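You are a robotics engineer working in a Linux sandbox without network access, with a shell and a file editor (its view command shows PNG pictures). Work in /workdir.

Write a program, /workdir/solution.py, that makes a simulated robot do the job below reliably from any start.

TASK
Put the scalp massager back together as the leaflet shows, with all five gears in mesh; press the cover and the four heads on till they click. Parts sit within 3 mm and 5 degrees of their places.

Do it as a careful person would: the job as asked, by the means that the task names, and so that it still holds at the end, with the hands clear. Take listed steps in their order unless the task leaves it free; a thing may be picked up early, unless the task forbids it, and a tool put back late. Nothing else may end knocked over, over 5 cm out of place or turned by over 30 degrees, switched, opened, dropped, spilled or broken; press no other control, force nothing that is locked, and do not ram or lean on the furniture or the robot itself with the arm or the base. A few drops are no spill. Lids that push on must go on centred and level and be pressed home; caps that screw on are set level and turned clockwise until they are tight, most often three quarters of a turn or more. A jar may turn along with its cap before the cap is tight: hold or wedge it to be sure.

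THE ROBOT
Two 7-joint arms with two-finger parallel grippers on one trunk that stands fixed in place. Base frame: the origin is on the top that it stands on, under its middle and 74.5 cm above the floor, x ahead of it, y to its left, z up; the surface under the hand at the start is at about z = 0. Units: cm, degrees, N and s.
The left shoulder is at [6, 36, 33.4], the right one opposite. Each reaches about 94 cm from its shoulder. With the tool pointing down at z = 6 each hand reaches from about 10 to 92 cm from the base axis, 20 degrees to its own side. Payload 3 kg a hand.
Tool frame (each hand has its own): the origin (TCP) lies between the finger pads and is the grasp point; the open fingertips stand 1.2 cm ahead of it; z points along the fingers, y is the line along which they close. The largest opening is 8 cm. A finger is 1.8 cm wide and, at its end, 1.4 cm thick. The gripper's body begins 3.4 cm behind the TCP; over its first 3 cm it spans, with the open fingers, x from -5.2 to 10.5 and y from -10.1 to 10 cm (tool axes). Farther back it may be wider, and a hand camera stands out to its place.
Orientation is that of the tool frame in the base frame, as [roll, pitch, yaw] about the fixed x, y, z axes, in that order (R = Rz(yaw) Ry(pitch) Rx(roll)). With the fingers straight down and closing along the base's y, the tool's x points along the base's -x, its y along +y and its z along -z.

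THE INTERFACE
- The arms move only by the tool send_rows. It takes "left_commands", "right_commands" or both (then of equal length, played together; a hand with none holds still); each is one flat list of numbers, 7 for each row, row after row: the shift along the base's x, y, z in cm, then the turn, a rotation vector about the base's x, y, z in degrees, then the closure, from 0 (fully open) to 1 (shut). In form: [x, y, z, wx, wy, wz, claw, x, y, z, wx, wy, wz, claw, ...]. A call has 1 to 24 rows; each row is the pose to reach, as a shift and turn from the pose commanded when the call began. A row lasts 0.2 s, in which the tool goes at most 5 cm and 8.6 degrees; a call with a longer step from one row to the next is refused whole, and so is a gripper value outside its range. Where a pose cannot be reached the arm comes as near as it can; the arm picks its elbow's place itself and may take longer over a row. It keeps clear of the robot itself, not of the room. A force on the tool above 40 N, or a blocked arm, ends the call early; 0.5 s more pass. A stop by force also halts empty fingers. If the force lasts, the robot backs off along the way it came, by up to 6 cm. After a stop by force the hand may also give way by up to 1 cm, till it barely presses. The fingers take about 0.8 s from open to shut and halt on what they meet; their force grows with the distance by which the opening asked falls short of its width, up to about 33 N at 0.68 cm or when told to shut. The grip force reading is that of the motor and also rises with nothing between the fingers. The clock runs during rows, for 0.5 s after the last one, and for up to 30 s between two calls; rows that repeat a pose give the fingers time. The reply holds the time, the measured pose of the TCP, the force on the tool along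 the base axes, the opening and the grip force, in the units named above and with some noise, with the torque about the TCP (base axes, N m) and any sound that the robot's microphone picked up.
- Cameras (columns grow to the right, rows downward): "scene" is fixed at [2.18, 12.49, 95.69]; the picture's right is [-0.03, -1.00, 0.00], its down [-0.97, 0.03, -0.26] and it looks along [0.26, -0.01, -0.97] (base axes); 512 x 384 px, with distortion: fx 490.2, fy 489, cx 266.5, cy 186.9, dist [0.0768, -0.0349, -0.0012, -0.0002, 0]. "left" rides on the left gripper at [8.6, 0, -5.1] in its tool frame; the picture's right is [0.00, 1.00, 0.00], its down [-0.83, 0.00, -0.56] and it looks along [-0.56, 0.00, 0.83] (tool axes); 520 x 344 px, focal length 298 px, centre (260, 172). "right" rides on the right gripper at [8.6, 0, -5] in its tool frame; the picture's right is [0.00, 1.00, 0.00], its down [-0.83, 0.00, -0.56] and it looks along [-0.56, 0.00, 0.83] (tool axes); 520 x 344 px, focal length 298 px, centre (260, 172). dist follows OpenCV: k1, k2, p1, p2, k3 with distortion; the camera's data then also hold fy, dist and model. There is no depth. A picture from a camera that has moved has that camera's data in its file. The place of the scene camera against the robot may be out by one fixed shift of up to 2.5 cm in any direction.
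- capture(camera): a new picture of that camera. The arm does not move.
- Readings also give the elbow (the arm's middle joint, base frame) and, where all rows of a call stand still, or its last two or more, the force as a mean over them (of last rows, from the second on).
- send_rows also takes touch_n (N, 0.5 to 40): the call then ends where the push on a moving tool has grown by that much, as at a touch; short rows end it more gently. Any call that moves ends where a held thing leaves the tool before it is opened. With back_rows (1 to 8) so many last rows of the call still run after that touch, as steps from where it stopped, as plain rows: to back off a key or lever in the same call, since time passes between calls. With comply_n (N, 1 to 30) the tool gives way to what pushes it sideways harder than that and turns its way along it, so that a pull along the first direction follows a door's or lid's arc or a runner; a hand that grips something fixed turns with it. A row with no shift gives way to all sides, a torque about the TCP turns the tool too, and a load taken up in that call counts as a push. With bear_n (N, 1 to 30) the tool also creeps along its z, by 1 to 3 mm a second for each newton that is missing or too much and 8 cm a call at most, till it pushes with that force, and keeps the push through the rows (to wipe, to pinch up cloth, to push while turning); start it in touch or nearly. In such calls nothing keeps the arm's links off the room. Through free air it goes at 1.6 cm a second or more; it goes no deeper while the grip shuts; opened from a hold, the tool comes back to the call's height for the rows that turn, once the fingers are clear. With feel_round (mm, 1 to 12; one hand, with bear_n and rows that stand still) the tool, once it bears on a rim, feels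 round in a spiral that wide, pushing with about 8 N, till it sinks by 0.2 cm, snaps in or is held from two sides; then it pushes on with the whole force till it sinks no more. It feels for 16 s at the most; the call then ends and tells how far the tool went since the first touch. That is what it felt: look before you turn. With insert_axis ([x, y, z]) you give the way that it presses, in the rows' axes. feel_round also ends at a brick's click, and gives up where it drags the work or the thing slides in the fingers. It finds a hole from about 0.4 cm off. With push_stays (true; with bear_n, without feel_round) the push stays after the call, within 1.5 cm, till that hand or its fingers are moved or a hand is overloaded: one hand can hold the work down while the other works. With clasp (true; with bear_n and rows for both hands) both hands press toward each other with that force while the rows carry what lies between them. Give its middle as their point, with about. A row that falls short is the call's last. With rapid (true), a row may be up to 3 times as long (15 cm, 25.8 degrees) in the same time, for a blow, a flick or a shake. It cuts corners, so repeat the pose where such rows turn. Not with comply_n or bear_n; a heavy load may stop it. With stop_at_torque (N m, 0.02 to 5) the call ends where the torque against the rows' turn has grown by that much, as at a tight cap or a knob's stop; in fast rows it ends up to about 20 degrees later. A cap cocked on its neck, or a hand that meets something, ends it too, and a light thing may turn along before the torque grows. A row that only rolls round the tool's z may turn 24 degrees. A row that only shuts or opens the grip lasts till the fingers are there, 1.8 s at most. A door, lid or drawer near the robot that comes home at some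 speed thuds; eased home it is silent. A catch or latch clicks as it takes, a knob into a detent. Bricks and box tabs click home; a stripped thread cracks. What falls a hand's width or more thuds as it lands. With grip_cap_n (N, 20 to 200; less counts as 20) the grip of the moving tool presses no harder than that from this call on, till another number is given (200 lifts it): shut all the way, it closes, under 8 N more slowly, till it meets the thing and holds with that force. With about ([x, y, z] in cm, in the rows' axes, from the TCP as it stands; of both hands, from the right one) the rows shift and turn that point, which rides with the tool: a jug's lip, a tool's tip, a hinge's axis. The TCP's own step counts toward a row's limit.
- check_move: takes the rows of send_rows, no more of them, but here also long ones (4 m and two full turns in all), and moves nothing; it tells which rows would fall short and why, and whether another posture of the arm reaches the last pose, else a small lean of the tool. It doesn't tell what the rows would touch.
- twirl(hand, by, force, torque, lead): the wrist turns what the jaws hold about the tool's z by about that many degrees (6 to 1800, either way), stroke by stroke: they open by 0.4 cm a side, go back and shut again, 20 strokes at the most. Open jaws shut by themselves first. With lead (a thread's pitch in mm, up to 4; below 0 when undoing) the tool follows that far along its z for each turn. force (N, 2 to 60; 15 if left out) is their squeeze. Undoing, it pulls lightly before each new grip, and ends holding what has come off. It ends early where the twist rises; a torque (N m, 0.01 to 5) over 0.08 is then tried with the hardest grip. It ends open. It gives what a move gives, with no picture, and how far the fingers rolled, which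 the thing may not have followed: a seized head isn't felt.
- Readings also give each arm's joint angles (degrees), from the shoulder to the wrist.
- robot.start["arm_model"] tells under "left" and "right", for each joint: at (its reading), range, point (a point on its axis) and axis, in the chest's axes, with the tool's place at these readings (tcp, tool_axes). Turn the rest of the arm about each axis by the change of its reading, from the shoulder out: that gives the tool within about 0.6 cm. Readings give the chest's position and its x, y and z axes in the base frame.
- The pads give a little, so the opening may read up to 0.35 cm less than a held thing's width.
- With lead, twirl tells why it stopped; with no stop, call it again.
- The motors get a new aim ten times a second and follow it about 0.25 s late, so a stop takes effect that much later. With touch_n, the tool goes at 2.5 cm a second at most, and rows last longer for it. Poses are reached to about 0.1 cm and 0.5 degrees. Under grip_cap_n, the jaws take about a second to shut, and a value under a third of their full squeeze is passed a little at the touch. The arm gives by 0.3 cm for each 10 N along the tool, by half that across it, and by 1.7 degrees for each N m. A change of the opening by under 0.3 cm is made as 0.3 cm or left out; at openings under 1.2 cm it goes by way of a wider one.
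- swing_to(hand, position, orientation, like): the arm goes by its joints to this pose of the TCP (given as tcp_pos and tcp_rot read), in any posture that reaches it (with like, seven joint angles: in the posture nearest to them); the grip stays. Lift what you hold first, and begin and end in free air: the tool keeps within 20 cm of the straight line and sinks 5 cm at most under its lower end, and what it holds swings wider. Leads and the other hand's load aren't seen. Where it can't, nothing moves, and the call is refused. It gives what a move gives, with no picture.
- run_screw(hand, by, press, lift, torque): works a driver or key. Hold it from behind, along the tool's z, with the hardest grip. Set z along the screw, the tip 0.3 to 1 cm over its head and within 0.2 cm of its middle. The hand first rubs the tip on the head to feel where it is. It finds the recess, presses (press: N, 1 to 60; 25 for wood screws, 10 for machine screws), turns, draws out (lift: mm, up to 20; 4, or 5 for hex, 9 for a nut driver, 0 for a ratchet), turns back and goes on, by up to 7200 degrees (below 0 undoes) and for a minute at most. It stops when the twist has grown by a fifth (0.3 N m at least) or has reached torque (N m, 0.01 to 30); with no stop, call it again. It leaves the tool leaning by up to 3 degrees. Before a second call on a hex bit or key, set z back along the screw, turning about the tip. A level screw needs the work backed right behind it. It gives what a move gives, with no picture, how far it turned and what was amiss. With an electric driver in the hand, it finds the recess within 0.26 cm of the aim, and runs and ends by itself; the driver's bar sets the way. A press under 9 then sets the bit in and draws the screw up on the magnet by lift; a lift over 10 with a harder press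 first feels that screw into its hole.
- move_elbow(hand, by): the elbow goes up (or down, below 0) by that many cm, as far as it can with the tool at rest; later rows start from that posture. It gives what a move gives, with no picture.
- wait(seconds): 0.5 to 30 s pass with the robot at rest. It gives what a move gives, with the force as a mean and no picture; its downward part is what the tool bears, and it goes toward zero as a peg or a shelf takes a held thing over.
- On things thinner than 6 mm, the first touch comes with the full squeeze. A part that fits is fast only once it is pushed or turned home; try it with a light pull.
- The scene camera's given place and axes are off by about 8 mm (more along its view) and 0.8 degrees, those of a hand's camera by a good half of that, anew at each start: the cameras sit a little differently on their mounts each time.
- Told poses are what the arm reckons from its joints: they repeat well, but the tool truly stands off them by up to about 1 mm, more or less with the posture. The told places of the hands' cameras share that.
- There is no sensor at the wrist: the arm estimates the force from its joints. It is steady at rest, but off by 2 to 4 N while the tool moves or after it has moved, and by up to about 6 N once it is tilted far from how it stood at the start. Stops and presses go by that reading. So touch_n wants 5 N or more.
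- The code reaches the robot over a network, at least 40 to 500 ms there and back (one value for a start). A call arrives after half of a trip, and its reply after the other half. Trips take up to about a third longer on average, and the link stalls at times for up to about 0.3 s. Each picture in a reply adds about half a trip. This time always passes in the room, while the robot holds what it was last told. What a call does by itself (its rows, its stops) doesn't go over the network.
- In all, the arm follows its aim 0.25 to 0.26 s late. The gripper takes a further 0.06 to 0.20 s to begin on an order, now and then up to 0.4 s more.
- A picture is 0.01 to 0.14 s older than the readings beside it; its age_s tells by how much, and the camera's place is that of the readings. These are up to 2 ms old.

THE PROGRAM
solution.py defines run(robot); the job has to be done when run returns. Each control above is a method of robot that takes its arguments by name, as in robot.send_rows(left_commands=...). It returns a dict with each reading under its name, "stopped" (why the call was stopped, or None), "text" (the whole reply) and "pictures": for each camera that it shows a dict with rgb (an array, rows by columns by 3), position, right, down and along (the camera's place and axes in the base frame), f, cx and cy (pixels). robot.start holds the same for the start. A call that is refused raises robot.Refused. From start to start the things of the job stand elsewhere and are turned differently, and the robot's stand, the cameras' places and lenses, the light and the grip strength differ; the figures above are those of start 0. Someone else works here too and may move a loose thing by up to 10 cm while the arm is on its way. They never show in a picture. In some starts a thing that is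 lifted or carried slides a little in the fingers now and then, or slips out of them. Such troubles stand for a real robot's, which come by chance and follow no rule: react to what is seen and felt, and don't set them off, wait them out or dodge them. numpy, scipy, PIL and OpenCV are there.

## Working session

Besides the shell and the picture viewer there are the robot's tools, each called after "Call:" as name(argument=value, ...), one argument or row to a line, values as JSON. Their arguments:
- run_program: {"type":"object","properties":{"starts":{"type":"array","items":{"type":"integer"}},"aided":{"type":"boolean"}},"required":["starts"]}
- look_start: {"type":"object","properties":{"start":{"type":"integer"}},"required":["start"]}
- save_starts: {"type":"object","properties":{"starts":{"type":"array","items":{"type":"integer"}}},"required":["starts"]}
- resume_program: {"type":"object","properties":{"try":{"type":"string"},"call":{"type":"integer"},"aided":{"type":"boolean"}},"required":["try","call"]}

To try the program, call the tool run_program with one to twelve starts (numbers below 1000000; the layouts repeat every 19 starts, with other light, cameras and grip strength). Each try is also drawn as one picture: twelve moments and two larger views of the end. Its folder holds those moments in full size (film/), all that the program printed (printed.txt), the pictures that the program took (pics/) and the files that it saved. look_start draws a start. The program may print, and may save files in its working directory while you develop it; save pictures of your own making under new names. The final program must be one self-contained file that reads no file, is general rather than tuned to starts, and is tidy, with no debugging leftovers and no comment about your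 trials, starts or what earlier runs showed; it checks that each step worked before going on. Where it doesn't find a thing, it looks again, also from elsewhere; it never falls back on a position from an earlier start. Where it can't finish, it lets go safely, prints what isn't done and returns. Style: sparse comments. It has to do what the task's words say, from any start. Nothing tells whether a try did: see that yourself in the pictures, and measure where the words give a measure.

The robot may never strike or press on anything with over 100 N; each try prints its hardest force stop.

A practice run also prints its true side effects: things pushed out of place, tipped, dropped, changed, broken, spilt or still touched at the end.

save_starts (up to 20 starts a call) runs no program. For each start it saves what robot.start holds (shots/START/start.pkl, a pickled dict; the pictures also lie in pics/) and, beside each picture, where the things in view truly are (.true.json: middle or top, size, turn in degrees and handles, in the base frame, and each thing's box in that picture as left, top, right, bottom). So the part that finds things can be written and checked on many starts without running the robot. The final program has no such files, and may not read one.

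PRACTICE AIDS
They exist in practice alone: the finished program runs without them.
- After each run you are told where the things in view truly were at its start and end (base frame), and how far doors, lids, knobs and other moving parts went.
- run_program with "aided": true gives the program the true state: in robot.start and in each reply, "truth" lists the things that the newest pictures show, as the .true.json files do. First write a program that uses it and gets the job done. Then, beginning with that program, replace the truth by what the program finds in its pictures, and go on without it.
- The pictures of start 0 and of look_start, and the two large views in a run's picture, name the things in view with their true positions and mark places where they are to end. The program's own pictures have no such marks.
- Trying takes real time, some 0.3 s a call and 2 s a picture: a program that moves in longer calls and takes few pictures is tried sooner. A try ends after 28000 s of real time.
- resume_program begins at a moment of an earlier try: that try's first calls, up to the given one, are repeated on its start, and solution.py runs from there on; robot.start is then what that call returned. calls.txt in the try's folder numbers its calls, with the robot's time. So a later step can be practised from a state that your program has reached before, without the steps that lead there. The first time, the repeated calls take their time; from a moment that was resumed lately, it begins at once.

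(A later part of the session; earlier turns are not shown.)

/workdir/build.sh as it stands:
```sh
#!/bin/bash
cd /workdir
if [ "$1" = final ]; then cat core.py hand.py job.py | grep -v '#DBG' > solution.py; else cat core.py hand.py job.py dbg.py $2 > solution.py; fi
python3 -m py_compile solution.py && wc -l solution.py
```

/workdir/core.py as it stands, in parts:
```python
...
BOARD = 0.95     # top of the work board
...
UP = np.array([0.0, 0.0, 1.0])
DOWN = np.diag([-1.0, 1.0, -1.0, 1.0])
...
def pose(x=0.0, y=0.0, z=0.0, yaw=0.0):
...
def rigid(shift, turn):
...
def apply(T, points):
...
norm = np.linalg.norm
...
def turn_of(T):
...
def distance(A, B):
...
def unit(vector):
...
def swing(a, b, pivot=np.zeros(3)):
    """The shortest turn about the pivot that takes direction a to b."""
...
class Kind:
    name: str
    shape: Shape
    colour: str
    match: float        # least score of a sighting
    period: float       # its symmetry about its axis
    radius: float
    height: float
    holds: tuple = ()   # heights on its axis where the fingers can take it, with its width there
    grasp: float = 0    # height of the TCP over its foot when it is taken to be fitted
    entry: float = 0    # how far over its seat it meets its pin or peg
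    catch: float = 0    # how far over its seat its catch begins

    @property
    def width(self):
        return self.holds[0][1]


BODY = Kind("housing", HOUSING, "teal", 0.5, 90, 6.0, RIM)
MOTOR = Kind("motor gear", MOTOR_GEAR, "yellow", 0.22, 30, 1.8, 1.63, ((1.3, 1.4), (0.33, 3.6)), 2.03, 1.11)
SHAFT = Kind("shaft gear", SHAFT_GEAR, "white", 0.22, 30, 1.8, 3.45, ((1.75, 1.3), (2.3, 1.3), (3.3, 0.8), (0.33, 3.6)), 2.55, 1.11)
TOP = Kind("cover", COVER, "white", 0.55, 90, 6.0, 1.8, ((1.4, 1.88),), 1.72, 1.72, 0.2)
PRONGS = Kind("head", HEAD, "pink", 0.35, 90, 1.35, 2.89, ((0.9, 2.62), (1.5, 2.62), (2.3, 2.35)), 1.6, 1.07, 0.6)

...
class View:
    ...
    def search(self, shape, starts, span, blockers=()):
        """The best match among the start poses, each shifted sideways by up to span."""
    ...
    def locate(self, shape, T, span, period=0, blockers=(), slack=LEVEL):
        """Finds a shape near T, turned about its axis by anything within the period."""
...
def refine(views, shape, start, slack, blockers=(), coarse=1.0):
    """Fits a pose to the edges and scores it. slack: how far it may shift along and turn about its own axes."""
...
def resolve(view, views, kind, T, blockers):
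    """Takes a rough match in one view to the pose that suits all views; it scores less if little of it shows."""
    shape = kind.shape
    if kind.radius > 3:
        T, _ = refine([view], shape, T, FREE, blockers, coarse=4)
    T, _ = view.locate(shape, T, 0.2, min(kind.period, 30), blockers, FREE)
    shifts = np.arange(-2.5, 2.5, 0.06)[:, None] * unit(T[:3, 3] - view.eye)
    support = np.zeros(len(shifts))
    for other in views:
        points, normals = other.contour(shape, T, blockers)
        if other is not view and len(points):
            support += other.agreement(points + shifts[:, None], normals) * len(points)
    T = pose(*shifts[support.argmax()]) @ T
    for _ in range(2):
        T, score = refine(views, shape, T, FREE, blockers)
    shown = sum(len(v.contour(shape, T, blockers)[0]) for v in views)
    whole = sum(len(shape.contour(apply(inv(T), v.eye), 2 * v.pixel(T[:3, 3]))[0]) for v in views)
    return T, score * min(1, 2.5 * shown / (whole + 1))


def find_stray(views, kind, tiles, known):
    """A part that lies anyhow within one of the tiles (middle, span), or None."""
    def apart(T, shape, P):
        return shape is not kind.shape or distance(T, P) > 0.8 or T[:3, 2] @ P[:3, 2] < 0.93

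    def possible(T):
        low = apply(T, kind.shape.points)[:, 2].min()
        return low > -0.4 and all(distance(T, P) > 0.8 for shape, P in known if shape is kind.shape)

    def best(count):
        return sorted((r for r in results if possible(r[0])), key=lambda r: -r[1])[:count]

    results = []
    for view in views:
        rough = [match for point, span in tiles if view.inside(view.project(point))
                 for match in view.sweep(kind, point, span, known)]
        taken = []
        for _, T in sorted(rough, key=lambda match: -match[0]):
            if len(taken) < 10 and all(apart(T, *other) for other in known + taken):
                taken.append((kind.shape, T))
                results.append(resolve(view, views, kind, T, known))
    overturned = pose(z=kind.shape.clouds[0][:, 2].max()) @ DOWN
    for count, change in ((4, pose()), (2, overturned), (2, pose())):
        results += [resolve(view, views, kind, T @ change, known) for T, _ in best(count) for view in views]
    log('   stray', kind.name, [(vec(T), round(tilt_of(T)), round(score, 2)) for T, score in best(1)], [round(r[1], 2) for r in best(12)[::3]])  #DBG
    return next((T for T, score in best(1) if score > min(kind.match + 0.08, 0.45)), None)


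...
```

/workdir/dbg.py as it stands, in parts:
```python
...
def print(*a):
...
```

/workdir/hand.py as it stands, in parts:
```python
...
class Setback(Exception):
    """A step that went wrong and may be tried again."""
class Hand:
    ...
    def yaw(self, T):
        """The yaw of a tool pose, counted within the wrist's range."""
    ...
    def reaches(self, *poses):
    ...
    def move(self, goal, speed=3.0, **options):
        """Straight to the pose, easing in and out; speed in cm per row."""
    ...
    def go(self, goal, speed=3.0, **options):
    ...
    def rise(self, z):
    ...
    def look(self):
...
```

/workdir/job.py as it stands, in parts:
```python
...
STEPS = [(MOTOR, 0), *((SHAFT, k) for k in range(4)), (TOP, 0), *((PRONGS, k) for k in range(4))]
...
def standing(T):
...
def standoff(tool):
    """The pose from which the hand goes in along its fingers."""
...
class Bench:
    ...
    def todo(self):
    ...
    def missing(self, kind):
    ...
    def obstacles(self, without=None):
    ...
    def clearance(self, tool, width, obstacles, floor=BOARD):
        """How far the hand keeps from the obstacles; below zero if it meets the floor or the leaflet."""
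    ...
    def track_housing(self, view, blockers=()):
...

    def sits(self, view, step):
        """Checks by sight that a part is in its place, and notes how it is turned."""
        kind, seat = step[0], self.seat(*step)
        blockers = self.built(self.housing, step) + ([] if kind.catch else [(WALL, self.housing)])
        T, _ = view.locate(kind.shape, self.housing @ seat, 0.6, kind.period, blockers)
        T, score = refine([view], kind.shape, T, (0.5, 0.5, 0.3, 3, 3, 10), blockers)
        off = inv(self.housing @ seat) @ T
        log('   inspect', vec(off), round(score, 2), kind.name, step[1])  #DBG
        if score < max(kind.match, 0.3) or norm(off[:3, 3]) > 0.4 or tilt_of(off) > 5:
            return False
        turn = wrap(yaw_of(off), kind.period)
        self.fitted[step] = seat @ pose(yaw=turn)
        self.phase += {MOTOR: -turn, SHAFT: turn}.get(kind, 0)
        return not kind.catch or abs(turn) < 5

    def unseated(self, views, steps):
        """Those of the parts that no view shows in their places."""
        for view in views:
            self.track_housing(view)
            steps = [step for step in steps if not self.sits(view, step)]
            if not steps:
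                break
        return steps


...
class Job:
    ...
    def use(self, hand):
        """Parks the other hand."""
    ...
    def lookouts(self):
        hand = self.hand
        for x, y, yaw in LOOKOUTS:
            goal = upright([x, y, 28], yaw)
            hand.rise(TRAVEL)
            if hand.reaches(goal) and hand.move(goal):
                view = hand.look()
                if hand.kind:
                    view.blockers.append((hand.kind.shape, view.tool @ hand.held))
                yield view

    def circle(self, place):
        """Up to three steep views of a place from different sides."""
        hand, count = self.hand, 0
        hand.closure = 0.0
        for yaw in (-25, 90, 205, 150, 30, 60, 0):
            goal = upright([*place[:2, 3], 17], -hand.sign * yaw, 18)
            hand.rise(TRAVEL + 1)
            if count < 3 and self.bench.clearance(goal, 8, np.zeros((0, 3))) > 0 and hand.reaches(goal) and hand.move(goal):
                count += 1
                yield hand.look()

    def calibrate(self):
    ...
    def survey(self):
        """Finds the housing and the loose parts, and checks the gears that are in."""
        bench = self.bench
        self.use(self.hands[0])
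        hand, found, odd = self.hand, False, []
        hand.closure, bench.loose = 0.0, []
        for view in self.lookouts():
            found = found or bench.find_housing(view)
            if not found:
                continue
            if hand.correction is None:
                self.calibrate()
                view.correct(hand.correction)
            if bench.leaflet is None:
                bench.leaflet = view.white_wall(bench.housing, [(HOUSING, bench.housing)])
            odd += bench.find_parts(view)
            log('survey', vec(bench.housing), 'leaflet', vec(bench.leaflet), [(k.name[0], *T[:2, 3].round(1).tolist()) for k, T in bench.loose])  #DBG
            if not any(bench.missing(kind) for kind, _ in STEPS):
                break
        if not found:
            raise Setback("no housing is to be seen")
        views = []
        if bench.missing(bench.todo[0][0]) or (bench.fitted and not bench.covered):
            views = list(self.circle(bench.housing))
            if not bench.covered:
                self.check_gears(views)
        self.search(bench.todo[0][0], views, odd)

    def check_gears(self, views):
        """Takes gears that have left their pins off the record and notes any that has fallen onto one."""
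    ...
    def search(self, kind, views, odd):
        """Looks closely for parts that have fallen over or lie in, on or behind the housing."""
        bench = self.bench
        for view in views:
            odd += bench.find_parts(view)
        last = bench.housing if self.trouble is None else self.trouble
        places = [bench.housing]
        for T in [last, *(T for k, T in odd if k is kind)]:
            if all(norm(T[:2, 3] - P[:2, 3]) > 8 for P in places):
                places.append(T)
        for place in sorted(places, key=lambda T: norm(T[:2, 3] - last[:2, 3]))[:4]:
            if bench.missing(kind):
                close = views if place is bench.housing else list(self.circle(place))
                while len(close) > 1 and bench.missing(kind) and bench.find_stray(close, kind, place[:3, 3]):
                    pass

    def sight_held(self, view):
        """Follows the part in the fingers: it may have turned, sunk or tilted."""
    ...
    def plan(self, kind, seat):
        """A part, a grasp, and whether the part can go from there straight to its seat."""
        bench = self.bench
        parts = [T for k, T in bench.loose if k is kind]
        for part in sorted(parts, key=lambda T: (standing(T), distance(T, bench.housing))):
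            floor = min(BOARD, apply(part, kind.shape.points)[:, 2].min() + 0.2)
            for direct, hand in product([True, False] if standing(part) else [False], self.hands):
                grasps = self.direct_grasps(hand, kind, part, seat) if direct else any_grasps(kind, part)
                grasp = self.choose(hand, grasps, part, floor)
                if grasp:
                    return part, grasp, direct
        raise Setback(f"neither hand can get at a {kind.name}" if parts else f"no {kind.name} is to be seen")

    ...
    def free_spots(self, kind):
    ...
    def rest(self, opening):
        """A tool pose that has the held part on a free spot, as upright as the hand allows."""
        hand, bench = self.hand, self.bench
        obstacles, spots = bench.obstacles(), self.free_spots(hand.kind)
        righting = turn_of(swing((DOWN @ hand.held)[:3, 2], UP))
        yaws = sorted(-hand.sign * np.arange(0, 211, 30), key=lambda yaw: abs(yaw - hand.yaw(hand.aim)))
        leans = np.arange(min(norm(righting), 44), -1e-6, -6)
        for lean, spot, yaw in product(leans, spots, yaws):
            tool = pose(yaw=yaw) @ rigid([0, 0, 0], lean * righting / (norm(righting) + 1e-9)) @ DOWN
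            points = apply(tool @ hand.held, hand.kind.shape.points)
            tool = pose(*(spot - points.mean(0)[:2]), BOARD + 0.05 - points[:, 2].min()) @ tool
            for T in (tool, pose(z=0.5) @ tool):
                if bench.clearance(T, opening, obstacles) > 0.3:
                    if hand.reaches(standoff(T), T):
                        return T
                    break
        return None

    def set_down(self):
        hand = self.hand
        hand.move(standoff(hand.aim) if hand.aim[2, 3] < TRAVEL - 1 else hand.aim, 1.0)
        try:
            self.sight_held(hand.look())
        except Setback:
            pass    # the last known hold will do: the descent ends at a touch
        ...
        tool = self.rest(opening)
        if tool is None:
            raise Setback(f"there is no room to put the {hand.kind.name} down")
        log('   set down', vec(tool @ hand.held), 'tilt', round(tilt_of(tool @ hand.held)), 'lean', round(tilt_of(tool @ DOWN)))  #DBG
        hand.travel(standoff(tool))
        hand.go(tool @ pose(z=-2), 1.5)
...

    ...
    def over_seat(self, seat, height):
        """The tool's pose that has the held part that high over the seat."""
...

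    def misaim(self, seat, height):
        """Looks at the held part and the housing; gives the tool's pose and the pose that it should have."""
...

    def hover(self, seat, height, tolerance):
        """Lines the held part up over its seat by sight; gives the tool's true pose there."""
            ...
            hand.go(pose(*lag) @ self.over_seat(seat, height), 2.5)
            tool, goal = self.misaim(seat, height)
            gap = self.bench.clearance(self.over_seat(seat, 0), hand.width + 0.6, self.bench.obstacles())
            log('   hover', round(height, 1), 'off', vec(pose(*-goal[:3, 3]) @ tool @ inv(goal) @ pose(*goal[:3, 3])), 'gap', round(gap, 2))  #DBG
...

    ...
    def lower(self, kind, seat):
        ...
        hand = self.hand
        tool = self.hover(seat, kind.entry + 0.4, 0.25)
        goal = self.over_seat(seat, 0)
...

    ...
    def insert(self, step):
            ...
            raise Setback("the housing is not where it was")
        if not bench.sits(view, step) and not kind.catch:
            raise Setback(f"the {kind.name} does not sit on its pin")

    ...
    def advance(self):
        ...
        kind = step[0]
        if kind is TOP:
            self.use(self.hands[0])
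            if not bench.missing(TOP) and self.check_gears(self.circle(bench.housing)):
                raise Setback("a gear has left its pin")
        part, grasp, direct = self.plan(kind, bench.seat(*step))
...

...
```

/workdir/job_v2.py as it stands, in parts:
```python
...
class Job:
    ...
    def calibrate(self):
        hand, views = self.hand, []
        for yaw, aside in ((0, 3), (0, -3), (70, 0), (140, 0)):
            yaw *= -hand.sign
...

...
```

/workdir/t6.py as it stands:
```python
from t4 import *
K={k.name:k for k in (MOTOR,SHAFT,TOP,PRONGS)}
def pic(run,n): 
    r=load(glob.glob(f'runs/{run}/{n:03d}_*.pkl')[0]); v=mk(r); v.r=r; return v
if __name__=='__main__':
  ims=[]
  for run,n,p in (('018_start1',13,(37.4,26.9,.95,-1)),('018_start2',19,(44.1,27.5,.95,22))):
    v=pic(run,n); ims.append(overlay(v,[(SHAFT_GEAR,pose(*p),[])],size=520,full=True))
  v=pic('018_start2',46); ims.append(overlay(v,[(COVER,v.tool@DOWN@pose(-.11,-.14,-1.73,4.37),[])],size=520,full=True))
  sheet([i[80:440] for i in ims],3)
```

View /workdir/pics/v1.png

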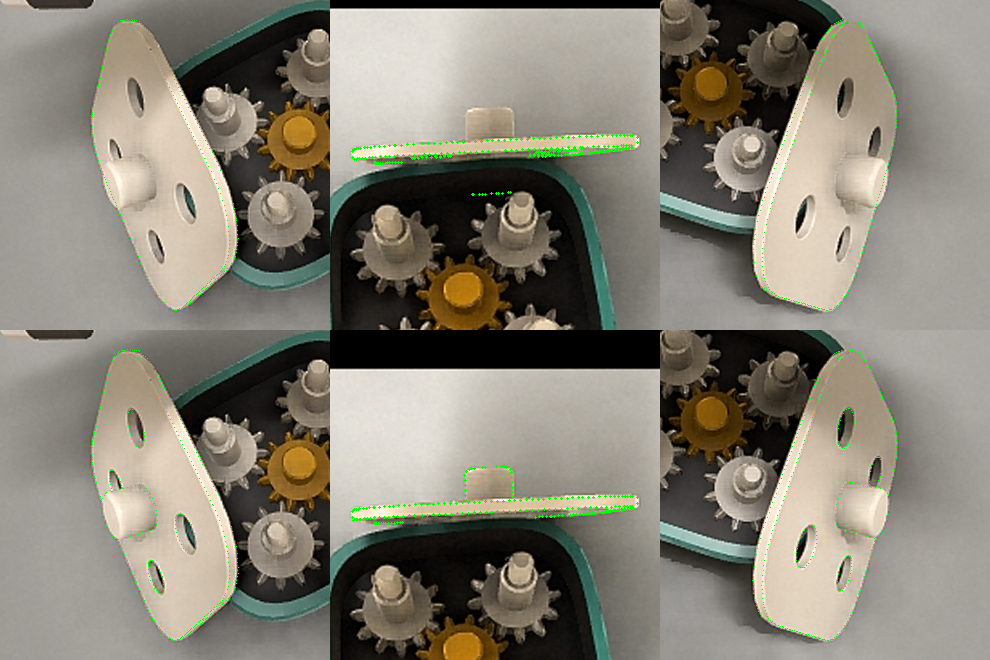

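```bash
cd /workdir && python3 - <<'E'
s=open('core.py').read()
s=s.replace('''    """Takes a rough match in one view to the pose that suits all views; it scores less if little of it shows."""''','''    """Takes a rough match in one view to the pose that suits all views; gives that, its score and its weight."""''')
s=s.replace("    return T, score * min(1, 2.5 * shown / (whole + 1))\n","    score *= min(1, 2.5 * shown / (whole + 1))\n    return T, score, score * np.sqrt(shown)\n")
s=s.replace("key=lambda r: -r[1])[:count]","key=lambda r: -r[2])[:count]")
s=s.replace("for T, _ in best(count) for view","for T, *_ in best(count) for view")
s=s.replace("round(score, 2)) for T, score in best(1)], [round(r[1], 2) for r in best(12)[::3]])","round(score, 2)) for T, score, _ in best(1)], [(round(r[1], 2), round(r[2])) for r in best(12)[::4]])")
s=s.replace("next((T for T, score in best(1) if","next((T for T, score, _ in best(1) if")
open('core.py','w').write(s)
E
export OMP_NUM_THREADS=1 OPENBLAS_NUM_THREADS=1; (python3 t13.py '021_start[14]' pics/v1.png > o1.txt 2>&1 &  python3 t13.py '021_start[679]' pics/v2.png > o2.txt 2>&1; wait); cat o1.txt o2.txt | cut -c1-150
```

```text
start10 0 [(array([30.2, 15.6,  5.6]), 116, 0.54)] [(0.54, 14), (0.54, 14), (0.54, 14)] 32
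start10 1 [(array([32.2, 18.6,  7. ]), 45, 0.44)] [(0.44, 11), (0.44, 11), (0.44, 11)] 36
start10 2 [(array([36.7, 17.5,  8.7]), 38, 0.41)] [(0.41, 11), (0.41, 11), (0.28, 8)] 37
start11 0 [(array([30.7, 12.9,  5.6]), 116, 0.52)] [(0.52, 14), (0.52, 14), (0.52, 14)] 32
start11 1 [(array([33.8, 12.9,  5.6]), 116, 0.53)] [(0.53, 14), (0.53, 14), (0.53, 14)] 37
start4 0 [(array([28.2, 16.1,  5.6]), 118, 0.56)] [(0.56, 14), (0.56, 14), (0.56, 14)] 34
start4 1 [(array([29.8, 12. ,  6.1]), 99, 0.43)] [(0.43, 11), (0.43, 11), (0.42, 11)] 37
start4 2 [(array([32. , 17.7,  6. ]), 136, 0.33)] [(0.33, 7), (0.28, 6), (0.22, 5)] 40
start6 0 [(array([38.7, -0.4,  4.3]), 59, 0.29)] [(0.29, 6), (0.22, 5), (0.2, 5)] 28
start6 1 [(array([28.4,  7.3,  5.6]), 117, 0.5)] [(0.5, 13), (0.5, 13), (0.5, 13)] 30
start6 2 [(array([33.2, 12.8,  6.4]), 86, 0.47)] [(0.47, 12), (0.47, 12), (0.47, 12)] 30
start7 0 [(array([32.8, 10.9,  7.9]), 90, 0.61)] [(0.61, 15), (0.61, 15), (0.6, 15)] 24
start7 1 [(array([29.4, 14.6,  8.1]), 0, 0.67)] [(0.67, 18), (0.67, 18), (0.67, 18)] 32
start7 2 [(array([32.9,  7.9,  2.4]), 0, 0.57)] [(0.57, 13), (0.57, 13), (0.57, 13)] 38
start9 0 [(array([31.4, 20.2,  8.5]), 52, 0.22)] [(0.22, 6), (0.16, 5), (0.15, 4)] 32
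start9 1 [(array([31.1, 16.5,  6.5]), 82, 0.51)] [(0.51, 14), (0.51, 14), (0.51, 14)] 31
start9 2 [(array([28.3, 13.7,  5.6]), 117, 0.53)] [(0.53, 14), (0.53, 14), (0.53, 14)] 34
```

```bash
cd /workdir && python3 - <<'E'
s=open('job.py').read()
def rep(a,b):
    global s
    assert s.count(a)==1,(s.count(a),a)
    s=s.replace(a,b)
rep('''    def sits(self, view, step):''','''    def sits(self, views, step):''')
rep('''        T, _ = view.locate(kind.shape, self.housing @ seat, 0.6, kind.period, blockers)
        T, score = refine([view], kind.shape, T, (0.5, 0.5, 0.3, 3, 3, 10), blockers)
''','''        finds = [view.locate(kind.shape, self.housing @ seat, 0.6, kind.period, blockers) for view in views]
        T, score = refine(views, kind.shape, max(finds, key=lambda find: find[1])[0], (0.5, 0.5, 0.3, 3, 3, 10), blockers)
''')
rep('''        """Those of the parts that no view shows in their places."""
        for view in views:
            self.track_housing(view)
            steps = [step for step in steps if not self.sits(view, step)]
            if not steps:
                break
        return steps
''','''        """Those of the parts that the views do not show in their places."""
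        if not [view for view in views if self.track_housing(view)]:
            raise Setback("the housing is not where it was")
        return [step for step in steps if not self.sits(views, step)]
''')
rep('''        hand, count = self.hand, 0
''','''        hand, views = self.hand, []
''')
rep('''            if count < 3 and self.bench.clearance(goal, 8, np.zeros((0, 3))) > 0 and hand.reaches(goal) and hand.move(goal):
                count += 1
                yield hand.look()
''','''            if len(views) < 3 and self.bench.clearance(goal, 8, np.zeros((0, 3))) > 0 and hand.reaches(goal) and hand.move(goal):
                views.append(hand.look())
        return views
''')
rep('''        views = []
        if bench.missing(bench.todo[0][0]) or (bench.fitted and not bench.covered):
            views = list(self.circle(bench.housing))
            if not bench.covered:
                self.check_gears(views)
        self.search(bench.todo[0][0], views, odd)
''','''        in_doubt = bench.missing(bench.wanted) or (bench.fitted and not bench.wanted.catch)
        views = self.circle(bench.housing) if in_doubt else []
        if views and not bench.wanted.catch:
            self.check_gears(views)
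        self.search(bench.wanted, views, odd)
''')
rep('''    @property
    def covered(self):''','''    @property
    def wanted(self):
        return self.todo[0][0]

    @property
    def covered(self):''')
rep("list(self.circle(place))","self.circle(place)")
rep("key=lambda T: (standing(T), distance(T, bench.housing))","key=lambda T: (standing(T), -round(T[2, 3]), distance(T, bench.housing))")
rep('''        if kind is TOP:
            self.use(self.hands[0])
            if not bench.missing(TOP) and self.check_gears(self.circle(bench.housing)):
''','''        if kind is TOP and any(k is TOP and standing(T) for k, T in bench.loose):
            self.use(self.hands[0])
            if self.check_gears(self.circle(bench.housing)):
''')
rep("bench.sits(view, step)","bench.sits([view], step)")
rep("self.hover(seat, kind.entry + 0.4, 0.25)","self.hover(seat, kind.sighting, 0.25)")
a=s.index('        obstacles, spots = bench.obstacles(), self.free_spots(hand.kind)'); b=s.index('    def set_down(self):')
s=s[:a]+'''        obstacles, spots = bench.obstacles(), self.free_spots(hand.kind)
        righting = turn_of(swing((DOWN @ hand.held)[:3, 2], UP))

        def resting(lean, spot, yaw):
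            tool = pose(yaw=yaw) @ rigid([0, 0, 0], lean * righting / (norm(righting) + 1e-9)) @ DOWN
            points = apply(tool @ hand.held, hand.kind.shape.points)
            return pose(*(spot - points.mean(0)[:2]), BOARD + 0.05 - points[:, 2].min()) @ tool

        yaws = sorted(-hand.sign * np.arange(0, 211, 30), key=lambda yaw: abs(yaw - hand.yaw(hand.aim)))
        leans = np.arange(min(norm(righting), 44), -1e-6, -6)
        for way in product(leans, spots, yaws):
            clear = [T for T in (resting(*way), pose(z=0.5) @ resting(*way)) if bench.clearance(T, opening, obstacles) > 0.3]
            if clear and hand.reaches(standoff(clear[0]), clear[0]):
                return clear[0]
        return resting(0, spots[0], yaws[0])

'''+s[b:]
rep('''        if tool is None:
            raise Setback(f"there is no room to put the {hand.kind.name} down")
''','')
a=s.index('    def misaim(self'); b=s.index('    def hover(self')
s=s[:a]+s[b:]
rep('''            tool, goal = self.misaim(seat, height)
''','''            view = hand.look()
            self.sight_held(view)
            if not self.bench.track_housing(view, [(hand.kind.shape, view.tool @ hand.held)]):
                raise Setback("the housing is not where it was")
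            tool, goal = view.tool, self.over_seat(seat, height)
''')
open('job.py','w').write(s)
s=open('core.py').read()
rep('''    catch: float = 0    # how far over its seat its catch begins
''','''    sighting: float = 0  # how far over its seat it is lined up by sight
    catch: float = 0    # how far over its seat its catch begins
''')
rep("2.03, 1.11)","2.03, 1.11, 1.5)"); rep("2.55, 1.11)","2.55, 1.11, 1.5)"); rep("1.72, 1.72, 0.2)","1.72, 1.72, 3.8, 0.2)"); rep("1.6, 1.07, 0.6)","1.6, 1.07, 1.5, 0.6)")
open('core.py','w').write(s)
E
cat > inj.py <<'E'

_insert = Job.insert
_st = {}
def insert(self, step):
    hand = self.hand
    if not _st:
        r = np.random.default_rng(int(np.asarray(hand.robot.start['pictures']['scene']['rgb'], np.int64).sum()) + SEED)
        _st.update(rng=r, todo={int(r.choice(g)) for g in GROUPS})
    i, r = STEPS.index(step), _st['rng']
    if i >= STOP and not _st['todo']:
        for s in self.bench.todo: self.bench.fitted[s] = pose()
        raise SystemExit
    if i not in _st['todo']:
        return _insert(self, step)
    _st['todo'].remove(i)
    kind, seat = step[0], self.bench.seat(*step)
    goal = self.over_seat(seat, kind.height + 2)
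    hand.rise(goal[2, 3])
    d = max(0, r.uniform(-2, 9))
    way = unit(goal[:3, 3] - hand.aim[:3, 3])
    if d == 0:
        goal = self.over_seat(seat, r.uniform(kind.entry + .3, kind.height + 2))
        hand.go(goal, 2.5); rows = [goal] * 3; k = 0
    else:
        hand.go(pose(*-(d + 3) * way) @ goal, 2.5)
        rows = [pose(*-x * way) @ goal for x in [*np.arange(d + 2, 0, -2.2), 0, 0]]; k = 1
    cmd = [float(v) for j, T in enumerate(rows) for v in (*(T - hand.aim)[:3, 3], 0, 0, 0, 1 if j < k else 1 - (hand.width + 1) / 8)]
    hand.reading = hand.robot.send_rows(**{hand.side + '_commands': cmd})
    hand.aim, hand.kind, hand.closure = hand.tool, None, 1 - (hand.width + 1) / 8
    raise Setback(f'INJECTED {kind.name} {i} at {d:.1f}')
Job.insert = insert
_run = run
def run(robot):
    try: _run(robot)
    except SystemExit: print('assembled up to stop')
E
cat > cfg.py <<'E'
SEED=0; GROUPS=[[5],[6,7,8,9]]; STOP=99
E
cat cfg.py inj.py > x.py; sed -i 's/2.0 if k is kind/XX/' job.py; ./build.sh dev x.py
```

```text
1318 solution.py
```

Call:
run_program(
  starts=[9,1,4,7],
)

```text
start 9: the program ran to its end; ended at 346 s after 231 calls; force stops 0; side effects: none; picture: runs/023_start9/film.png
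truly, at the start (base frame, cm): scalp massager middle [31.4, 15.2, 3.6], turned -84.0 degrees; motor gear middle [24.3, 26.0, 1.7], turned -77.0 degrees; shaft gear middle [32.2, 27.8, 2.7], turned -84.0 degrees; shaft gear middle [31.4, 35.3, 2.7], turned -73.0 degrees; shaft gear middle [39.6, 28.6, 2.7], turned -62.0 degrees; shaft gear middle [38.9, 36.0, 2.7], turned -51.0 degrees; gear cover middle [43.4, 0.3, 1.8], turned -80.0 degrees; massage head middle [25.7, 2.1, 2.3], turned -84.0 degrees; massage head middle [26.4, -4.9, 2.3], turned -64.0 degrees; massage head middle [32.6, 2.7, 2.3], turned -44.0 degrees; massage head middle [33.3, -4.2, 2.3], turned -24.0 degrees; leaflet middle [60.1, 18.0, 14.2], turned -84.0 degrees; work board middle [43.8, 16.4, 0.5], turned -84.0 degrees
truly, at the end (base frame, cm): scalp massager middle [31.6, 15.4, 3.6], turned -82.0 degrees; motor gear middle [31.6, 15.4, 5.3], turned -36.0 degrees; shaft gear middle [33.6, 17.9, 6.3], turned -83.0 degrees; shaft gear middle [29.6, 12.8, 6.3], turned -85.0 degrees; shaft gear middle [29.0, 17.3, 6.3], turned -24.0 degrees; shaft gear middle [34.2, 13.4, 6.3], turned -58.0 degrees; gear cover middle [39.0, 32.0, 1.8], turned 1.0 degrees; massage head middle [32.6, 2.7, 2.3], turned -44.0 degrees; work board middle [43.8, 16.4, 0.5], turned -84.0 degrees; leaflet middle [60.1, 18.0, 14.2], turned -84.0 degrees
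Trying again: INJECTED cover 5 at 5.4.
Trying again: no housing is to be seen.
Trying again: no housing is to be seen.
Trying again: no housing is to be seen.
Trying again: no housing is to be seen.
Trying again: no housing is to be seen.
Trying again: no housing is to be seen.
Trying again: no housing is to be seen.
Trying again: no housing is to be seen.
Stopped: the right hand was held up on its way.
Not in place: cover, head, head, head, head

start 1: the program ran to its end; ended at 875 s after 463 calls; force stops 0; side effects: none; picture: runs/023_start1/film.png
truly, at the start (base frame, cm): scalp massager middle [35.2, 14.4, 3.6], turned -91.0 degrees; motor gear middle [29.4, 26.0, 1.7], turned -84.0 degrees; shaft gear middle [37.4, 26.9, 2.7], turned -91.0 degrees; shaft gear middle [37.5, 34.4, 2.7], turned -80.0 degrees; shaft gear middle [44.9, 26.8, 2.7], turned -69.0 degrees; shaft gear middle [45.0, 34.3, 2.7], turned -58.0 degrees; gear cover middle [45.5, -1.8, 1.8], turned -87.0 degrees; massage head middle [28.0, 2.0, 2.3], turned -91.0 degrees; massage head middle [27.9, -5.0, 2.3], turned -71.0 degrees; massage head middle [35.0, 1.9, 2.3], turned -51.0 degrees; massage head middle [34.9, -5.1, 2.3], turned -31.0 degrees; leaflet middle [64.1, 13.9, 14.2], turned -91.0 degrees; work board middle [47.7, 14.2, 0.5], turned -91.0 degrees
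truly, at the end (base frame, cm): scalp massager middle [35.4, 14.6, 3.6], turned -91.0 degrees; shaft gear middle [33.1, 16.9, 6.3], turned -90.0 degrees; shaft gear middle [33.1, 12.3, 6.3], turned -91.0 degrees; shaft gear middle [37.7, 12.3, 6.3], turned -61.0 degrees; gear cover middle [35.4, 14.6, 7.2], turned 0.0 degrees; massage head middle [33.1, 16.9, 8.4], turned -1.0 degrees; massage head middle [37.7, 12.3, 8.4], turned -91.0 degrees; massage head middle [37.7, 16.9, 8.4], turned 89.0 degrees; massage head middle [33.2, 12.4, 8.4], turned -1.0 degrees; work board middle [47.7, 14.2, 0.5], turned -91.0 degrees
Trying again: the shaft gear is not where it was.
Trying again: INJECTED cover 5 at 8.5.
Trying again: INJECTED head 6 at 7.9.
The massager is assembled.

start 4: the program ran to its end; ended at 1487 s after 898 calls; force stops 2, the hardest at 44 N; side effects: none; picture: runs/023_start4/film.png
truly, at the start (base frame, cm): scalp massager middle [30.6, 15.0, 3.6], turned -83.0 degrees; motor gear middle [23.2, 25.6, 1.7], turned -76.0 degrees; shaft gear middle [31.0, 27.6, 2.7], turned -83.0 degrees; shaft gear middle [30.1, 35.1, 2.7], turned -72.0 degrees; shaft gear middle [38.5, 28.6, 2.7], turned -61.0 degrees; shaft gear middle [37.5, 36.0, 2.7], turned -50.0 degrees; gear cover middle [43.1, 0.4, 1.8], turned -79.0 degrees; massage head middle [25.3, 1.7, 2.3], turned -83.0 degrees; massage head middle [26.2, -5.3, 2.3], turned -63.0 degrees; massage head middle [32.2, 2.6, 2.3], turned -43.0 degrees; massage head middle [33.1, -4.4, 2.3], turned -23.0 degrees; leaflet middle [59.3, 18.6, 14.2], turned -83.0 degrees; work board middle [43.0, 16.6, 0.5], turned -83.0 degrees
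truly, at the end (base frame, cm): scalp massager middle [29.2, 0.7, 3.6], turned -64.0 degrees; motor gear middle [29.2, 0.7, 5.3], turned -110.0 degrees; shaft gear middle [22.8, 11.2, 2.7], turned 139.0 degrees; shaft gear middle [32.2, -0.4, 6.3], turned -30.0 degrees; gear cover middle [25.2, 13.3, 2.5], turned 85.0 degrees; massage head middle [22.8, 11.3, 5.1], turned 151.0 degrees; massage head middle [27.8, 15.4, 4.8], turned 74.0 degrees; massage head middle [34.2, 28.0, 2.2], turned 88.0 degrees; massage head middle [27.4, 10.8, 4.8], turned 153.0 degrees; work board middle [43.0, 16.6, 0.5], turned -83.0 degrees; leaflet middle [59.3, 18.6, 14.2], turned -83.0 degrees
Trying again: INJECTED cover 5 at 8.0.
Trying again: INJECTED head 6 at 3.4.
Trying again: the head is not where it was.
Trying again: the head is not where it was.
Trying again: the views of the housing do not agree.
Trying again: the head is not where it was.
Trying again: neither hand can get at a head.
Trying again: the head is not where it was.
Trying again: the right hand was held up on its way.
Trying again: the right hand was held up on its way.
Trying again: the head slipped out of the fingers.
Trying again: the head is not where it was.
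Trying again: the head is not where it was.
Trying again: the head is not where it was.
Trying again: the views of the housing do not agree.
Trying again: the head is not where it was.
Not in place: head

start 7: the program ran to its end; ended at 325 s after 210 calls; force stops 0; side effects: none; picture: runs/023_start7/film.png
truly, at the start (base frame, cm): scalp massager middle [32.6, 15.0, 3.6], turned -88.0 degrees; motor gear middle [26.1, 26.3, 1.7], turned -81.0 degrees; shaft gear middle [34.1, 27.6, 2.7], turned -88.0 degrees; shaft gear middle [33.8, 35.1, 2.7], turned -77.0 degrees; shaft gear middle [41.6, 27.9, 2.7], turned -66.0 degrees; shaft gear middle [41.3, 35.4, 2.7], turned -55.0 degrees; gear cover middle [43.8, -0.5, 1.8], turned -84.0 degrees; massage head middle [26.1, 2.2, 2.3], turned -88.0 degrees; massage head middle [26.4, -4.8, 2.3], turned -68.0 degrees; massage head middle [33.1, 2.5, 2.3], turned -48.0 degrees; massage head middle [33.4, -4.5, 2.3], turned -28.0 degrees; leaflet middle [61.5, 16.2, 14.2], turned -88.0 degrees; work board middle [45.1, 15.5, 0.5], turned -88.0 degrees
truly, at the end (base frame, cm): scalp massager middle [32.8, 14.9, 3.6], turned -85.0 degrees; motor gear middle [32.8, 14.9, 5.3], turned 80.0 degrees; shaft gear middle [34.9, 17.3, 6.3], turned -85.0 degrees; shaft gear middle [30.7, 12.4, 6.3], turned -86.0 degrees; shaft gear middle [30.3, 17.0, 6.3], turned -25.0 degrees; shaft gear middle [35.3, 12.8, 6.3], turned -60.0 degrees; gear cover middle [42.0, 31.9, 1.8], turned 31.0 degrees; massage head middle [26.1, 2.2, 2.3], turned -88.0 degrees; massage head middle [26.4, -4.8, 2.3], turned -68.0 degrees; massage head middle [33.1, 2.5, 2.3], turned -48.0 degrees; massage head middle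 [33.4, -4.5, 2.3], turned -28.0 degrees; work board middle [45.1, 15.5, 0.5], turned -88.0 degrees; leaflet middle [61.5, 16.2, 14.2], turned -88.0 degrees
Trying again: INJECTED cover 5 at 4.5.
Trying again: no housing is to be seen.
Trying again: no housing is to be seen.
Trying again: no housing is to be seen.
Trying again: no housing is to be seen.
Trying again: no housing is to be seen.
Trying again: no housing is to be seen.
Trying again: no housing is to be seen.
Trying again: no housing is to be seen.
Stopped: the right hand was held up on its way.
Not in place: cover, head, head, head, head
```

```bash
cd /workdir && for s in 9 7; do echo == $s; grep -A42 'INJECTED cover' runs/023_start$s/log.txt | cut -c1-260 | sed 's/  */ /g'; done
```

```text
== 9
!!! Trying again: INJECTED cover 5 at 5.4.
 [43 lookouts t=242.1]
 find_housing [31.6 15.31 0.95 0. 0. 7.74] 0.83
 housing [31.53 15.78 0.95 0. 0. 10.15] 0.72
survey [31.53 15.78 0.95 0. 0. 10.15] leaflet [51.08 17.09 0.95 0. 0. 5.69] [('h', 33.3, -4.3), ('h', 25.6, 2.0), ('h', 26.3, -4.9), ('h', 32.6, 2.7)]
 [44 lookouts t=246.2]
survey [31.53 15.78 0.95 0. 0. 10.15] leaflet [51.08 17.09 0.95 0. 0. 5.69] [('h', 33.3, -4.3), ('h', 25.6, 2.0), ('h', 26.3, -4.9), ('h', 32.6, 2.7)]
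 [45 lookouts t=249.1]
survey [31.53 15.78 0.95 0. 0. 10.15] leaflet [51.08 17.09 0.95 0. 0. 5.69] [('h', 33.3, -4.3), ('h', 25.6, 2.0), ('h', 26.3, -4.9), ('h', 32.6, 2.7)]
 [46 circle t=252.1]
 [47 circle t=256.6]
 [48 circle t=261.1]
 stray cover [(array([ 35.6 , 8.7 , 4.39, 27.54, 36.42, -70.51]), 43, 0.83)] [(0.83, 34), (0.83, 34), (0.83, 34)]
 grasp right 167 1 gap 2.23 cost -1.85 w 1.88 yaw 106 lean 15 rel 28
cover right [ 35.6 8.7 4.39 27.54 36.42 -70.51] False
 [49 fetch t=296.1]
 found [ 35.61 8.69 4.42 27.79 36.96 -70.37] 0.93 moved [-0.01 0. 0.03 -0.12 0.55 0. ]
 [50 fetch t=300.3]
 found [ 35.62 8.7 4.42 27.68 37.25 -70.27] 0.85 moved [-0.01 0.01 -0. -0.25 0.16 -0.02]
 > right 303.0 at [35.97 7.66 5.88] for [35.92 7.84 5.42] w 3.9 []
 [51 set_down t=307.5]
 held [ 0.66 -0.05 -1.76 43.56 -0.37 -174.28] 0.61 w 1.73
 set down [39. 32. 1. 0. 0. 0.37] tilt 0 lean 28
 > right 326.9 at [32.19 31.98 15.25] for [28.45 16.46 21.85] w 8.0 ['right hand out of reach, approached as far as the arm can: row 1 (row 1: the arm would meet the other arm; short by 0.6 cm and 3.0']
 > right 328.0 at [32.19 31.98 15.26] for [33.13 23.16 21.87] w 8.0 ['right hand out of reach, approached as far as the arm can: row 1 (row 1: the arm would meet the other arm; short by 0.4 cm and 4.0']
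!!! Trying again: no housing is to be seen.
 > right 329.4 at [32.19 31.98 15.26] for [28.47 16.45 21.86] w 8.0 ['right hand out of reach, approached as far as the arm can: row 1 (row 1: the arm would meet the other arm; short by 0.6 cm and 3.0']
 > right 330.5 at [32.19 31.98 15.26] for [33.13 23.16 21.88] w 8.0 ['right hand out of reach, approached as far as the arm can: row 1 (row 1: the arm would meet the other arm; short by 0.4 cm and 4.0']
!!! Trying again: no housing is to be seen.
 > right 331.9 at [32.19 31.98 15.26] for [28.47 16.45 21.86] w 8.0 ['right hand out of reach, approached as far as the arm can: row 1 (row 1: the arm would meet the other arm; short by 0.6 cm and 3.0']
 > right 333.0 at [32.19 31.98 15.26] for [33.13 23.16 21.88] w 8.0 ['right hand out of reach, approached as far as the arm can: row 1 (row 1: the arm would meet the other arm; short by 0.4 cm and 4.0']
!!! Trying again: no housing is to be seen.
 > right 334.4 at [32.19 31.98 15.26] for [28.47 16.45 21.86] w 8.0 ['right hand out of reach, approached as far as the arm can: row 1 (row 1: the arm would meet the other arm; short by 0.6 cm and 3.0']
 > right 335.5 at [32.19 31.98 15.26] for [33.13 23.16 21.88] w 8.0 ['right hand out of reach, approached as far as the arm can: row 1 (row 1: the arm would meet the other arm; short by 0.4 cm and 4.0']
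!!! Trying again: no housing is to be seen.
 > right 336.9 at [32.19 31.98 15.26] for [28.47 16.45 21.86] w 8.0 ['right hand out of reach, approached as far as the arm can: row 1 (row 1: the arm would meet the other arm; short by 0.6 cm and 3.0']
 > right 338.0 at [32.19 31.98 15.26] for [33.13 23.16 21.88] w 8.0 ['right hand out of reach, approached as far as the arm can: row 1 (row 1: the arm would meet the other arm; short by 0.4 cm and 4.0']
!!! Trying again: no housing is to be seen.
 > right 339.4 at [32.19 31.98 15.26] for [28.47 16.45 21.86] w 8.0 ['right hand out of reach, approached as far as the arm can: row 1 (row 1: the arm would meet the other arm; short by 0.6 cm and 3.0']
 > right 340.5 at [32.19 31.98 15.26] for [33.13 23.16 21.88] w 8.0 ['right hand out of reach, approached as far as the arm can: row 1 (row 1: the arm would meet the other arm; short by 0.4 cm and 4.0']
!!! Trying again: no housing is to be seen.
 > right 341.9 at [32.19 31.98 15.26] for [28.47 16.45 21.86] w 8.0 ['right hand out of reach, approached as far as the arm can: row 1 (row 1: the arm would meet the other arm; short by 0.6 cm and 3.0']
 > right 342.9 at [32.19 31.98 15.26] for [33.13 23.16 21.88] w 8.0 ['right hand out of reach, approached as far as the arm can: row 1 (row 1: the arm would meet the other arm; short by 0.4 cm and 4.0']
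== 7
!!! Trying again: INJECTED cover 5 at 4.5.
 [43 lookouts t=234.9]
 find_housing [32.94 14.8 0.95 -0. 0. 4.9 ] 0.82
 housing [32.89 15.24 0.95 0. -0. 5.92] 0.75
survey [32.89 15.24 0.95 0. -0. 5.92] leaflet [52.57 15.78 0.95 0. 0. 2.44] [('h', 26.5, -4.8), ('h', 33.5, -4.5), ('h', 33.2, 2.5), ('h', 26.2, 2.2)]
 [44 lookouts t=238.8]
survey [32.89 15.24 0.95 0. -0. 5.92] leaflet [52.57 15.78 0.95 0. 0. 2.44] [('h', 26.5, -4.8), ('h', 33.5, -4.5), ('h', 33.2, 2.5), ('h', 26.2, 2.2)]
 [45 lookouts t=241.7]
survey [32.89 15.24 0.95 0. -0. 5.92] leaflet [52.57 15.78 0.95 0. 0. 2.44] [('h', 26.5, -4.8), ('h', 33.5, -4.5), ('h', 33.2, 2.5), ('h', 26.2, 2.2)]
 [46 circle t=244.6]
 [47 circle t=249.1]
 [48 circle t=253.6]
 stray cover [(array([35.56, 8.5 , 4.78, 48.91, 5.36, 11.05]), 49, 0.81)] [(0.81, 33), (0.81, 33), (0.81, 33)]
 grasp right 121 1 gap 1.65 cost -1.77 w 1.88 yaw 102 lean 5 rel 44
cover right [35.56 8.5 4.78 48.91 5.36 11.05] False
 [49 fetch t=288.3]
 found [35.54 8.53 4.8 49.3 5.54 11.37] 0.91 moved [-0.01 0.04 -0.01 0.4 0.26 0.24]
 [50 fetch t=292.2]
 found [35.56 8.5 4.78 49.65 5.53 11.2 ] 0.82 moved [ 0.01 -0.04 0.01 0.35 -0.11 -0.12]
 > right 294.8 at [35.91 7.48 6.26] for [35.83 7.48 5.65] w 3.87 []
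 [51 set_down t=299.2]
 held [ 1. -0.06 -1.63 34.21 -35.03 -84.24] 0.67 w 1.73
 set down [ 41.99 32. 1.03 0.23 0.39 120.88] tilt 0 lean 44
!!! Trying again: no housing is to be seen.
!!! Trying again: no housing is to be seen.
!!! Trying again: no housing is to be seen.
!!! Trying again: no housing is to be seen.
!!! Trying again: no housing is to be seen.
!!! Trying again: no housing is to be seen.
!!! Trying again: no housing is to be seen.
!!! Trying again: no housing is to be seen.
 > right 324.6 at [29.95 24.49 17.27] for [27.03 17.37 25.53] w 8.0 ['right hand out of reach, approached as far as the arm can: row 3 (row 3: the arm would meet the other arm; short by 0.8 cm and 8.0']
!!! Stopped: the right hand was held up on its way.
!!! Not in place: cover, head, head, head, head
```

```bash
cd /workdir && grep -A150 'INJECTED head' runs/023_start4/log.txt | grep -v 'circle t\|lookouts t\|^survey' | cut -c1-200 | sed 's/  */ /g'
```

```text
!!! Trying again: INJECTED head 6 at 3.4.
 find_housing [30.68 15.21 0.95 0. -0. 7.09] 0.93
 housing [30.69 15.22 0.95 0. -0. 7.12] 0.86
 stray head [(array([ 33.77, 14.67, 7.85, -96.85, 75.82, 123.06]), 90, 0.6)] [(0.6, 14), (0.6, 14), (0.6, 14)]
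 grasp right 3 1 gap 0.09 cost 1.0 w 2.62 yaw 136 lean 23 rel 108
head right [ 33.77 14.67 7.85 -96.85 75.82 123.06] False
 [72 fetch t=403.6]
 found [ 33.73 14.64 7.91 -96.71 76.07 123.92] 0.63 moved [-0.02 0.07 0.01 -0.47 -0.1 0.6 ]
 [73 fetch t=406.7]
 found [ 33.76 14.61 7.97 -96.7 76.95 123.97] 0.65 moved [-0.05 0.04 -0.04 0.17 0.18 0.61]
 [74 set_down t=413.1]
 held [ -0.68 -0.07 -0.64 -7.37 107.87 -5.29] 0.69 w 1.86
 set down [ 36.26 28.72 2.3 108.92 37.31 -116.85] tilt 88 lean 20
 find_housing [30.69 15.2 0.95 -0. -0. 7.09] 0.94
 housing [30.69 15.21 0.95 0. -0. 7.08] 0.87
 grasp right 3 1 gap 0.75 cost -1.05 w 2.62 yaw 214 lean 0 rel 0
head right [ 34.84 26.59 0.95 -0. 0. -10.61] True
 [76 fetch t=442.7]
 found [ 35.67 26.96 0.95 -0. -0. -22.08] 0.3 moved [ 0.74 0.52 0. -0. -0. -11.46]
!!! Trying again: the head is not where it was.
 find_housing [30.71 15.19 0.95 0. -0. 7.26] 0.95
 housing [30.71 15.2 0.95 0. -0. 7.19] 0.87
 stray head [(array([ 36.97, 27.64, 2.09, 95.29, -24.02, -72.34]), 90, 0.64)] [(0.64, 13), (0.64, 13), (0.64, 13)]
 grasp right 30 1 gap 1.83 cost -1.16 w 2.62 yaw 209 lean 8 rel 92
head right [ 36.97 27.64 2.09 95.29 -24.02 -72.34] False
 [86 fetch t=511.9]
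 found [ 36.92 27.61 2.11 96.03 -21.76 -74.23] 0.7 moved [-0.01 0.02 0.06 -0.33 0. -2.57]
 [87 fetch t=516.6]
 found [ 37.01 27.63 2.17 96.01 -22.47 -73.76] 0.72 moved [-0.01 0.06 -0.09 0.28 -0. 0.64]
 [88 set_down t=523.5]
 held [-0.77 -0.14 -0.84 39.8 85.63 38.37] 0.47 w 1.86
 set down [ 36.19 28.7 2.22 79.62 -13.93 -85.27] tilt 72 lean 20
 find_housing [30.69 15.22 0.95 0. -0. 7.16] 0.95
 housing [30.69 15.23 0.95 0. -0. 7.14] 0.87
 stray head [(array([ 35.93, 28.43, 2.09, 95.53, -24.07, -72.26]), 90, 0.65)] [(0.65, 13), (0.65, 13), (0.65, 13)]
 grasp right 36 1 gap 1.38 cost -1.09 w 2.62 yaw 209 lean 4 rel 92
head right [ 35.93 28.43 2.09 95.53 -24.07 -72.26] False
 [98 fetch t=609.4]
 found [ 35.91 28.43 2.11 95.77 -23.18 -72.83] 0.64 moved [-0.02 0.02 0.02 -0.19 0.09 -0.89]
 [99 fetch t=614.1]
 found [ 35.95 28.41 2.17 96.25 -22.84 -73.05] 0.75 moved [-0. 0.07 -0.03 0.22 0.17 -0.49]
 [100 set_down t=621.0]
 held [-1.34 0.43 -0.09 16.83 90.75 17.06] 0.43 w 1.88
 set down [ 36.19 28.7 2.23 86.59 6.8 -107.77] tilt 72 lean 20
 find_housing [30.69 15.21 0.95 -0. -0. 7.11] 0.94
 housing [30.69 15.22 0.95 -0. -0. 7.12] 0.85
 grasp right 2 1 gap 0.51 cost -0.55 w 2.62 yaw 220 lean 0 rel 0
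head right [ 32.97 27.38 0.95 0. 0. -12.13] True
 [102 fetch t=649.4]
 found [ 33.87 27.79 0.95 -0. -0. -22.08] 0.29 moved [ 0.79 0.59 -0. -0. -0. -9.95]
!!! Trying again: the head is not where it was.
 find_housing [30.71 15.2 0.95 -0. -0. 7.21] 0.94
 housing [30.71 15.21 0.95 0. -0. 7.17] 0.87
 stray head [(array([ 35.19, 28.46, 2.05, 94.88, -24.69, -72.99]), 89, 0.63)] [(0.63, 13), (0.63, 13), (0.63, 13)]
 grasp right 24 1 gap 1.43 cost -0.74 w 2.62 yaw 28 lean 13 rel 100
head right [ 35.19 28.46 2.05 94.88 -24.69 -72.99] False
 [112 fetch t=724.5]
 found [ 35.19 28.41 2.04 96.98 -21.96 -75.71] 0.67 moved [ 0.05 0.02 0.02 0.57 0.13 -3.88]
 [113 fetch t=729.4]
 found [ 35.23 28.4 2.16 96.25 -24.07 -73.05] 0.68 moved [-0.06 0.11 -0.03 0.13 0.57 2.96]
 [114 set_down t=736.5]
 held [ 0.88 0.21 -0.59 112.65 -43.21 -94.1 ] 0.28 w 1.88
 set down [ 36.4 28.02 2.24 86.01 -32.99 -113.62] tilt 74 lean 26
 find_housing [30.72 15.2 0.95 -0. -0. 7.13] 0.94
 housing [30.73 15.21 0.95 -0. -0. 7.08] 0.86
 grasp right 6 1 gap 2.11 cost -2.0 w 2.62 yaw 51 lean 0 rel 0
head right [25.26 1.85 0.95 -0. -0. 6.34] True
 [117 fetch t=761.6]
 found [25.27 1.7 0.95 0. -0. 7.02] 0.61 moved [-0.01 -0.15 -0. 0. -0. 0.68]
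 [118 fetch t=766.1]
 found [25.26 1.66 0.95 0. 0. 7.55] 0.64 moved [-0.02 -0.04 -0. -0. 0. 0.53]
 [119 fetch t=770.1]
 held [ 0.08 0.08 -1.6 0. 0. -43.45] 0.6 w 2.52
 [120 hover t=775.4]
 held [ 0.07 0.08 -1.6 0. 0. -43.43] 0.71 w 2.52
 housing [30.7 15.14 0.95 0. -0. 7.31] 0.8
 hover 4.9 off [ 0.02 -0.24 -0.08 -0.13 -0.08 -0.23] gap 0.73
 [121 hover t=777.5]
 held [ 0.07 0.08 -1.6 0. 0. -43.3 ] 0.65 w 2.52
 housing [30.67 15.11 0.95 0. 0. 7.27] 0.56
 hover 1.5 off [-0. -0.23 -0.07 -0.11 -0.07 -0.06] gap 0.73
 down 0.81
 > right 789.7 at [32.62 17.67 8.53] for [32.62 17.62 8.18] w 2.52 ['heard: snap']
 press [ 1.3 -0.9 6.9] True [32.62 17.67 8.53]
 [122 insert t=795.0]
 housing [30.66 15.14 0.95 0. 0. 7.2 ] 0.81
 inspect [-0.03 -0.05 0.07 -0.36 0.31 -0.36] 0.7 head 0
 grasp left 5 1 gap 3.3 cost -1.85 w 2.62 yaw -113 lean 0 rel 0
 [123 calibrate t=806.2]
 [124 calibrate t=808.3]
 [125 calibrate t=811.7]
 [126 calibrate t=815.2]
cal left [-0.13 0.16 -1.01 -0.32 0.15 -0.23] [30.58 15.14 0.95 0. 0. 7.36] 0.62
!!! Trying again: the views of the housing do not agree.
 find_housing [30.71 15.22 0.95 0. 0. 7.22] 0.88
 housing [30.72 15.23 0.95 -0. -0. 7.03] 0.86
```

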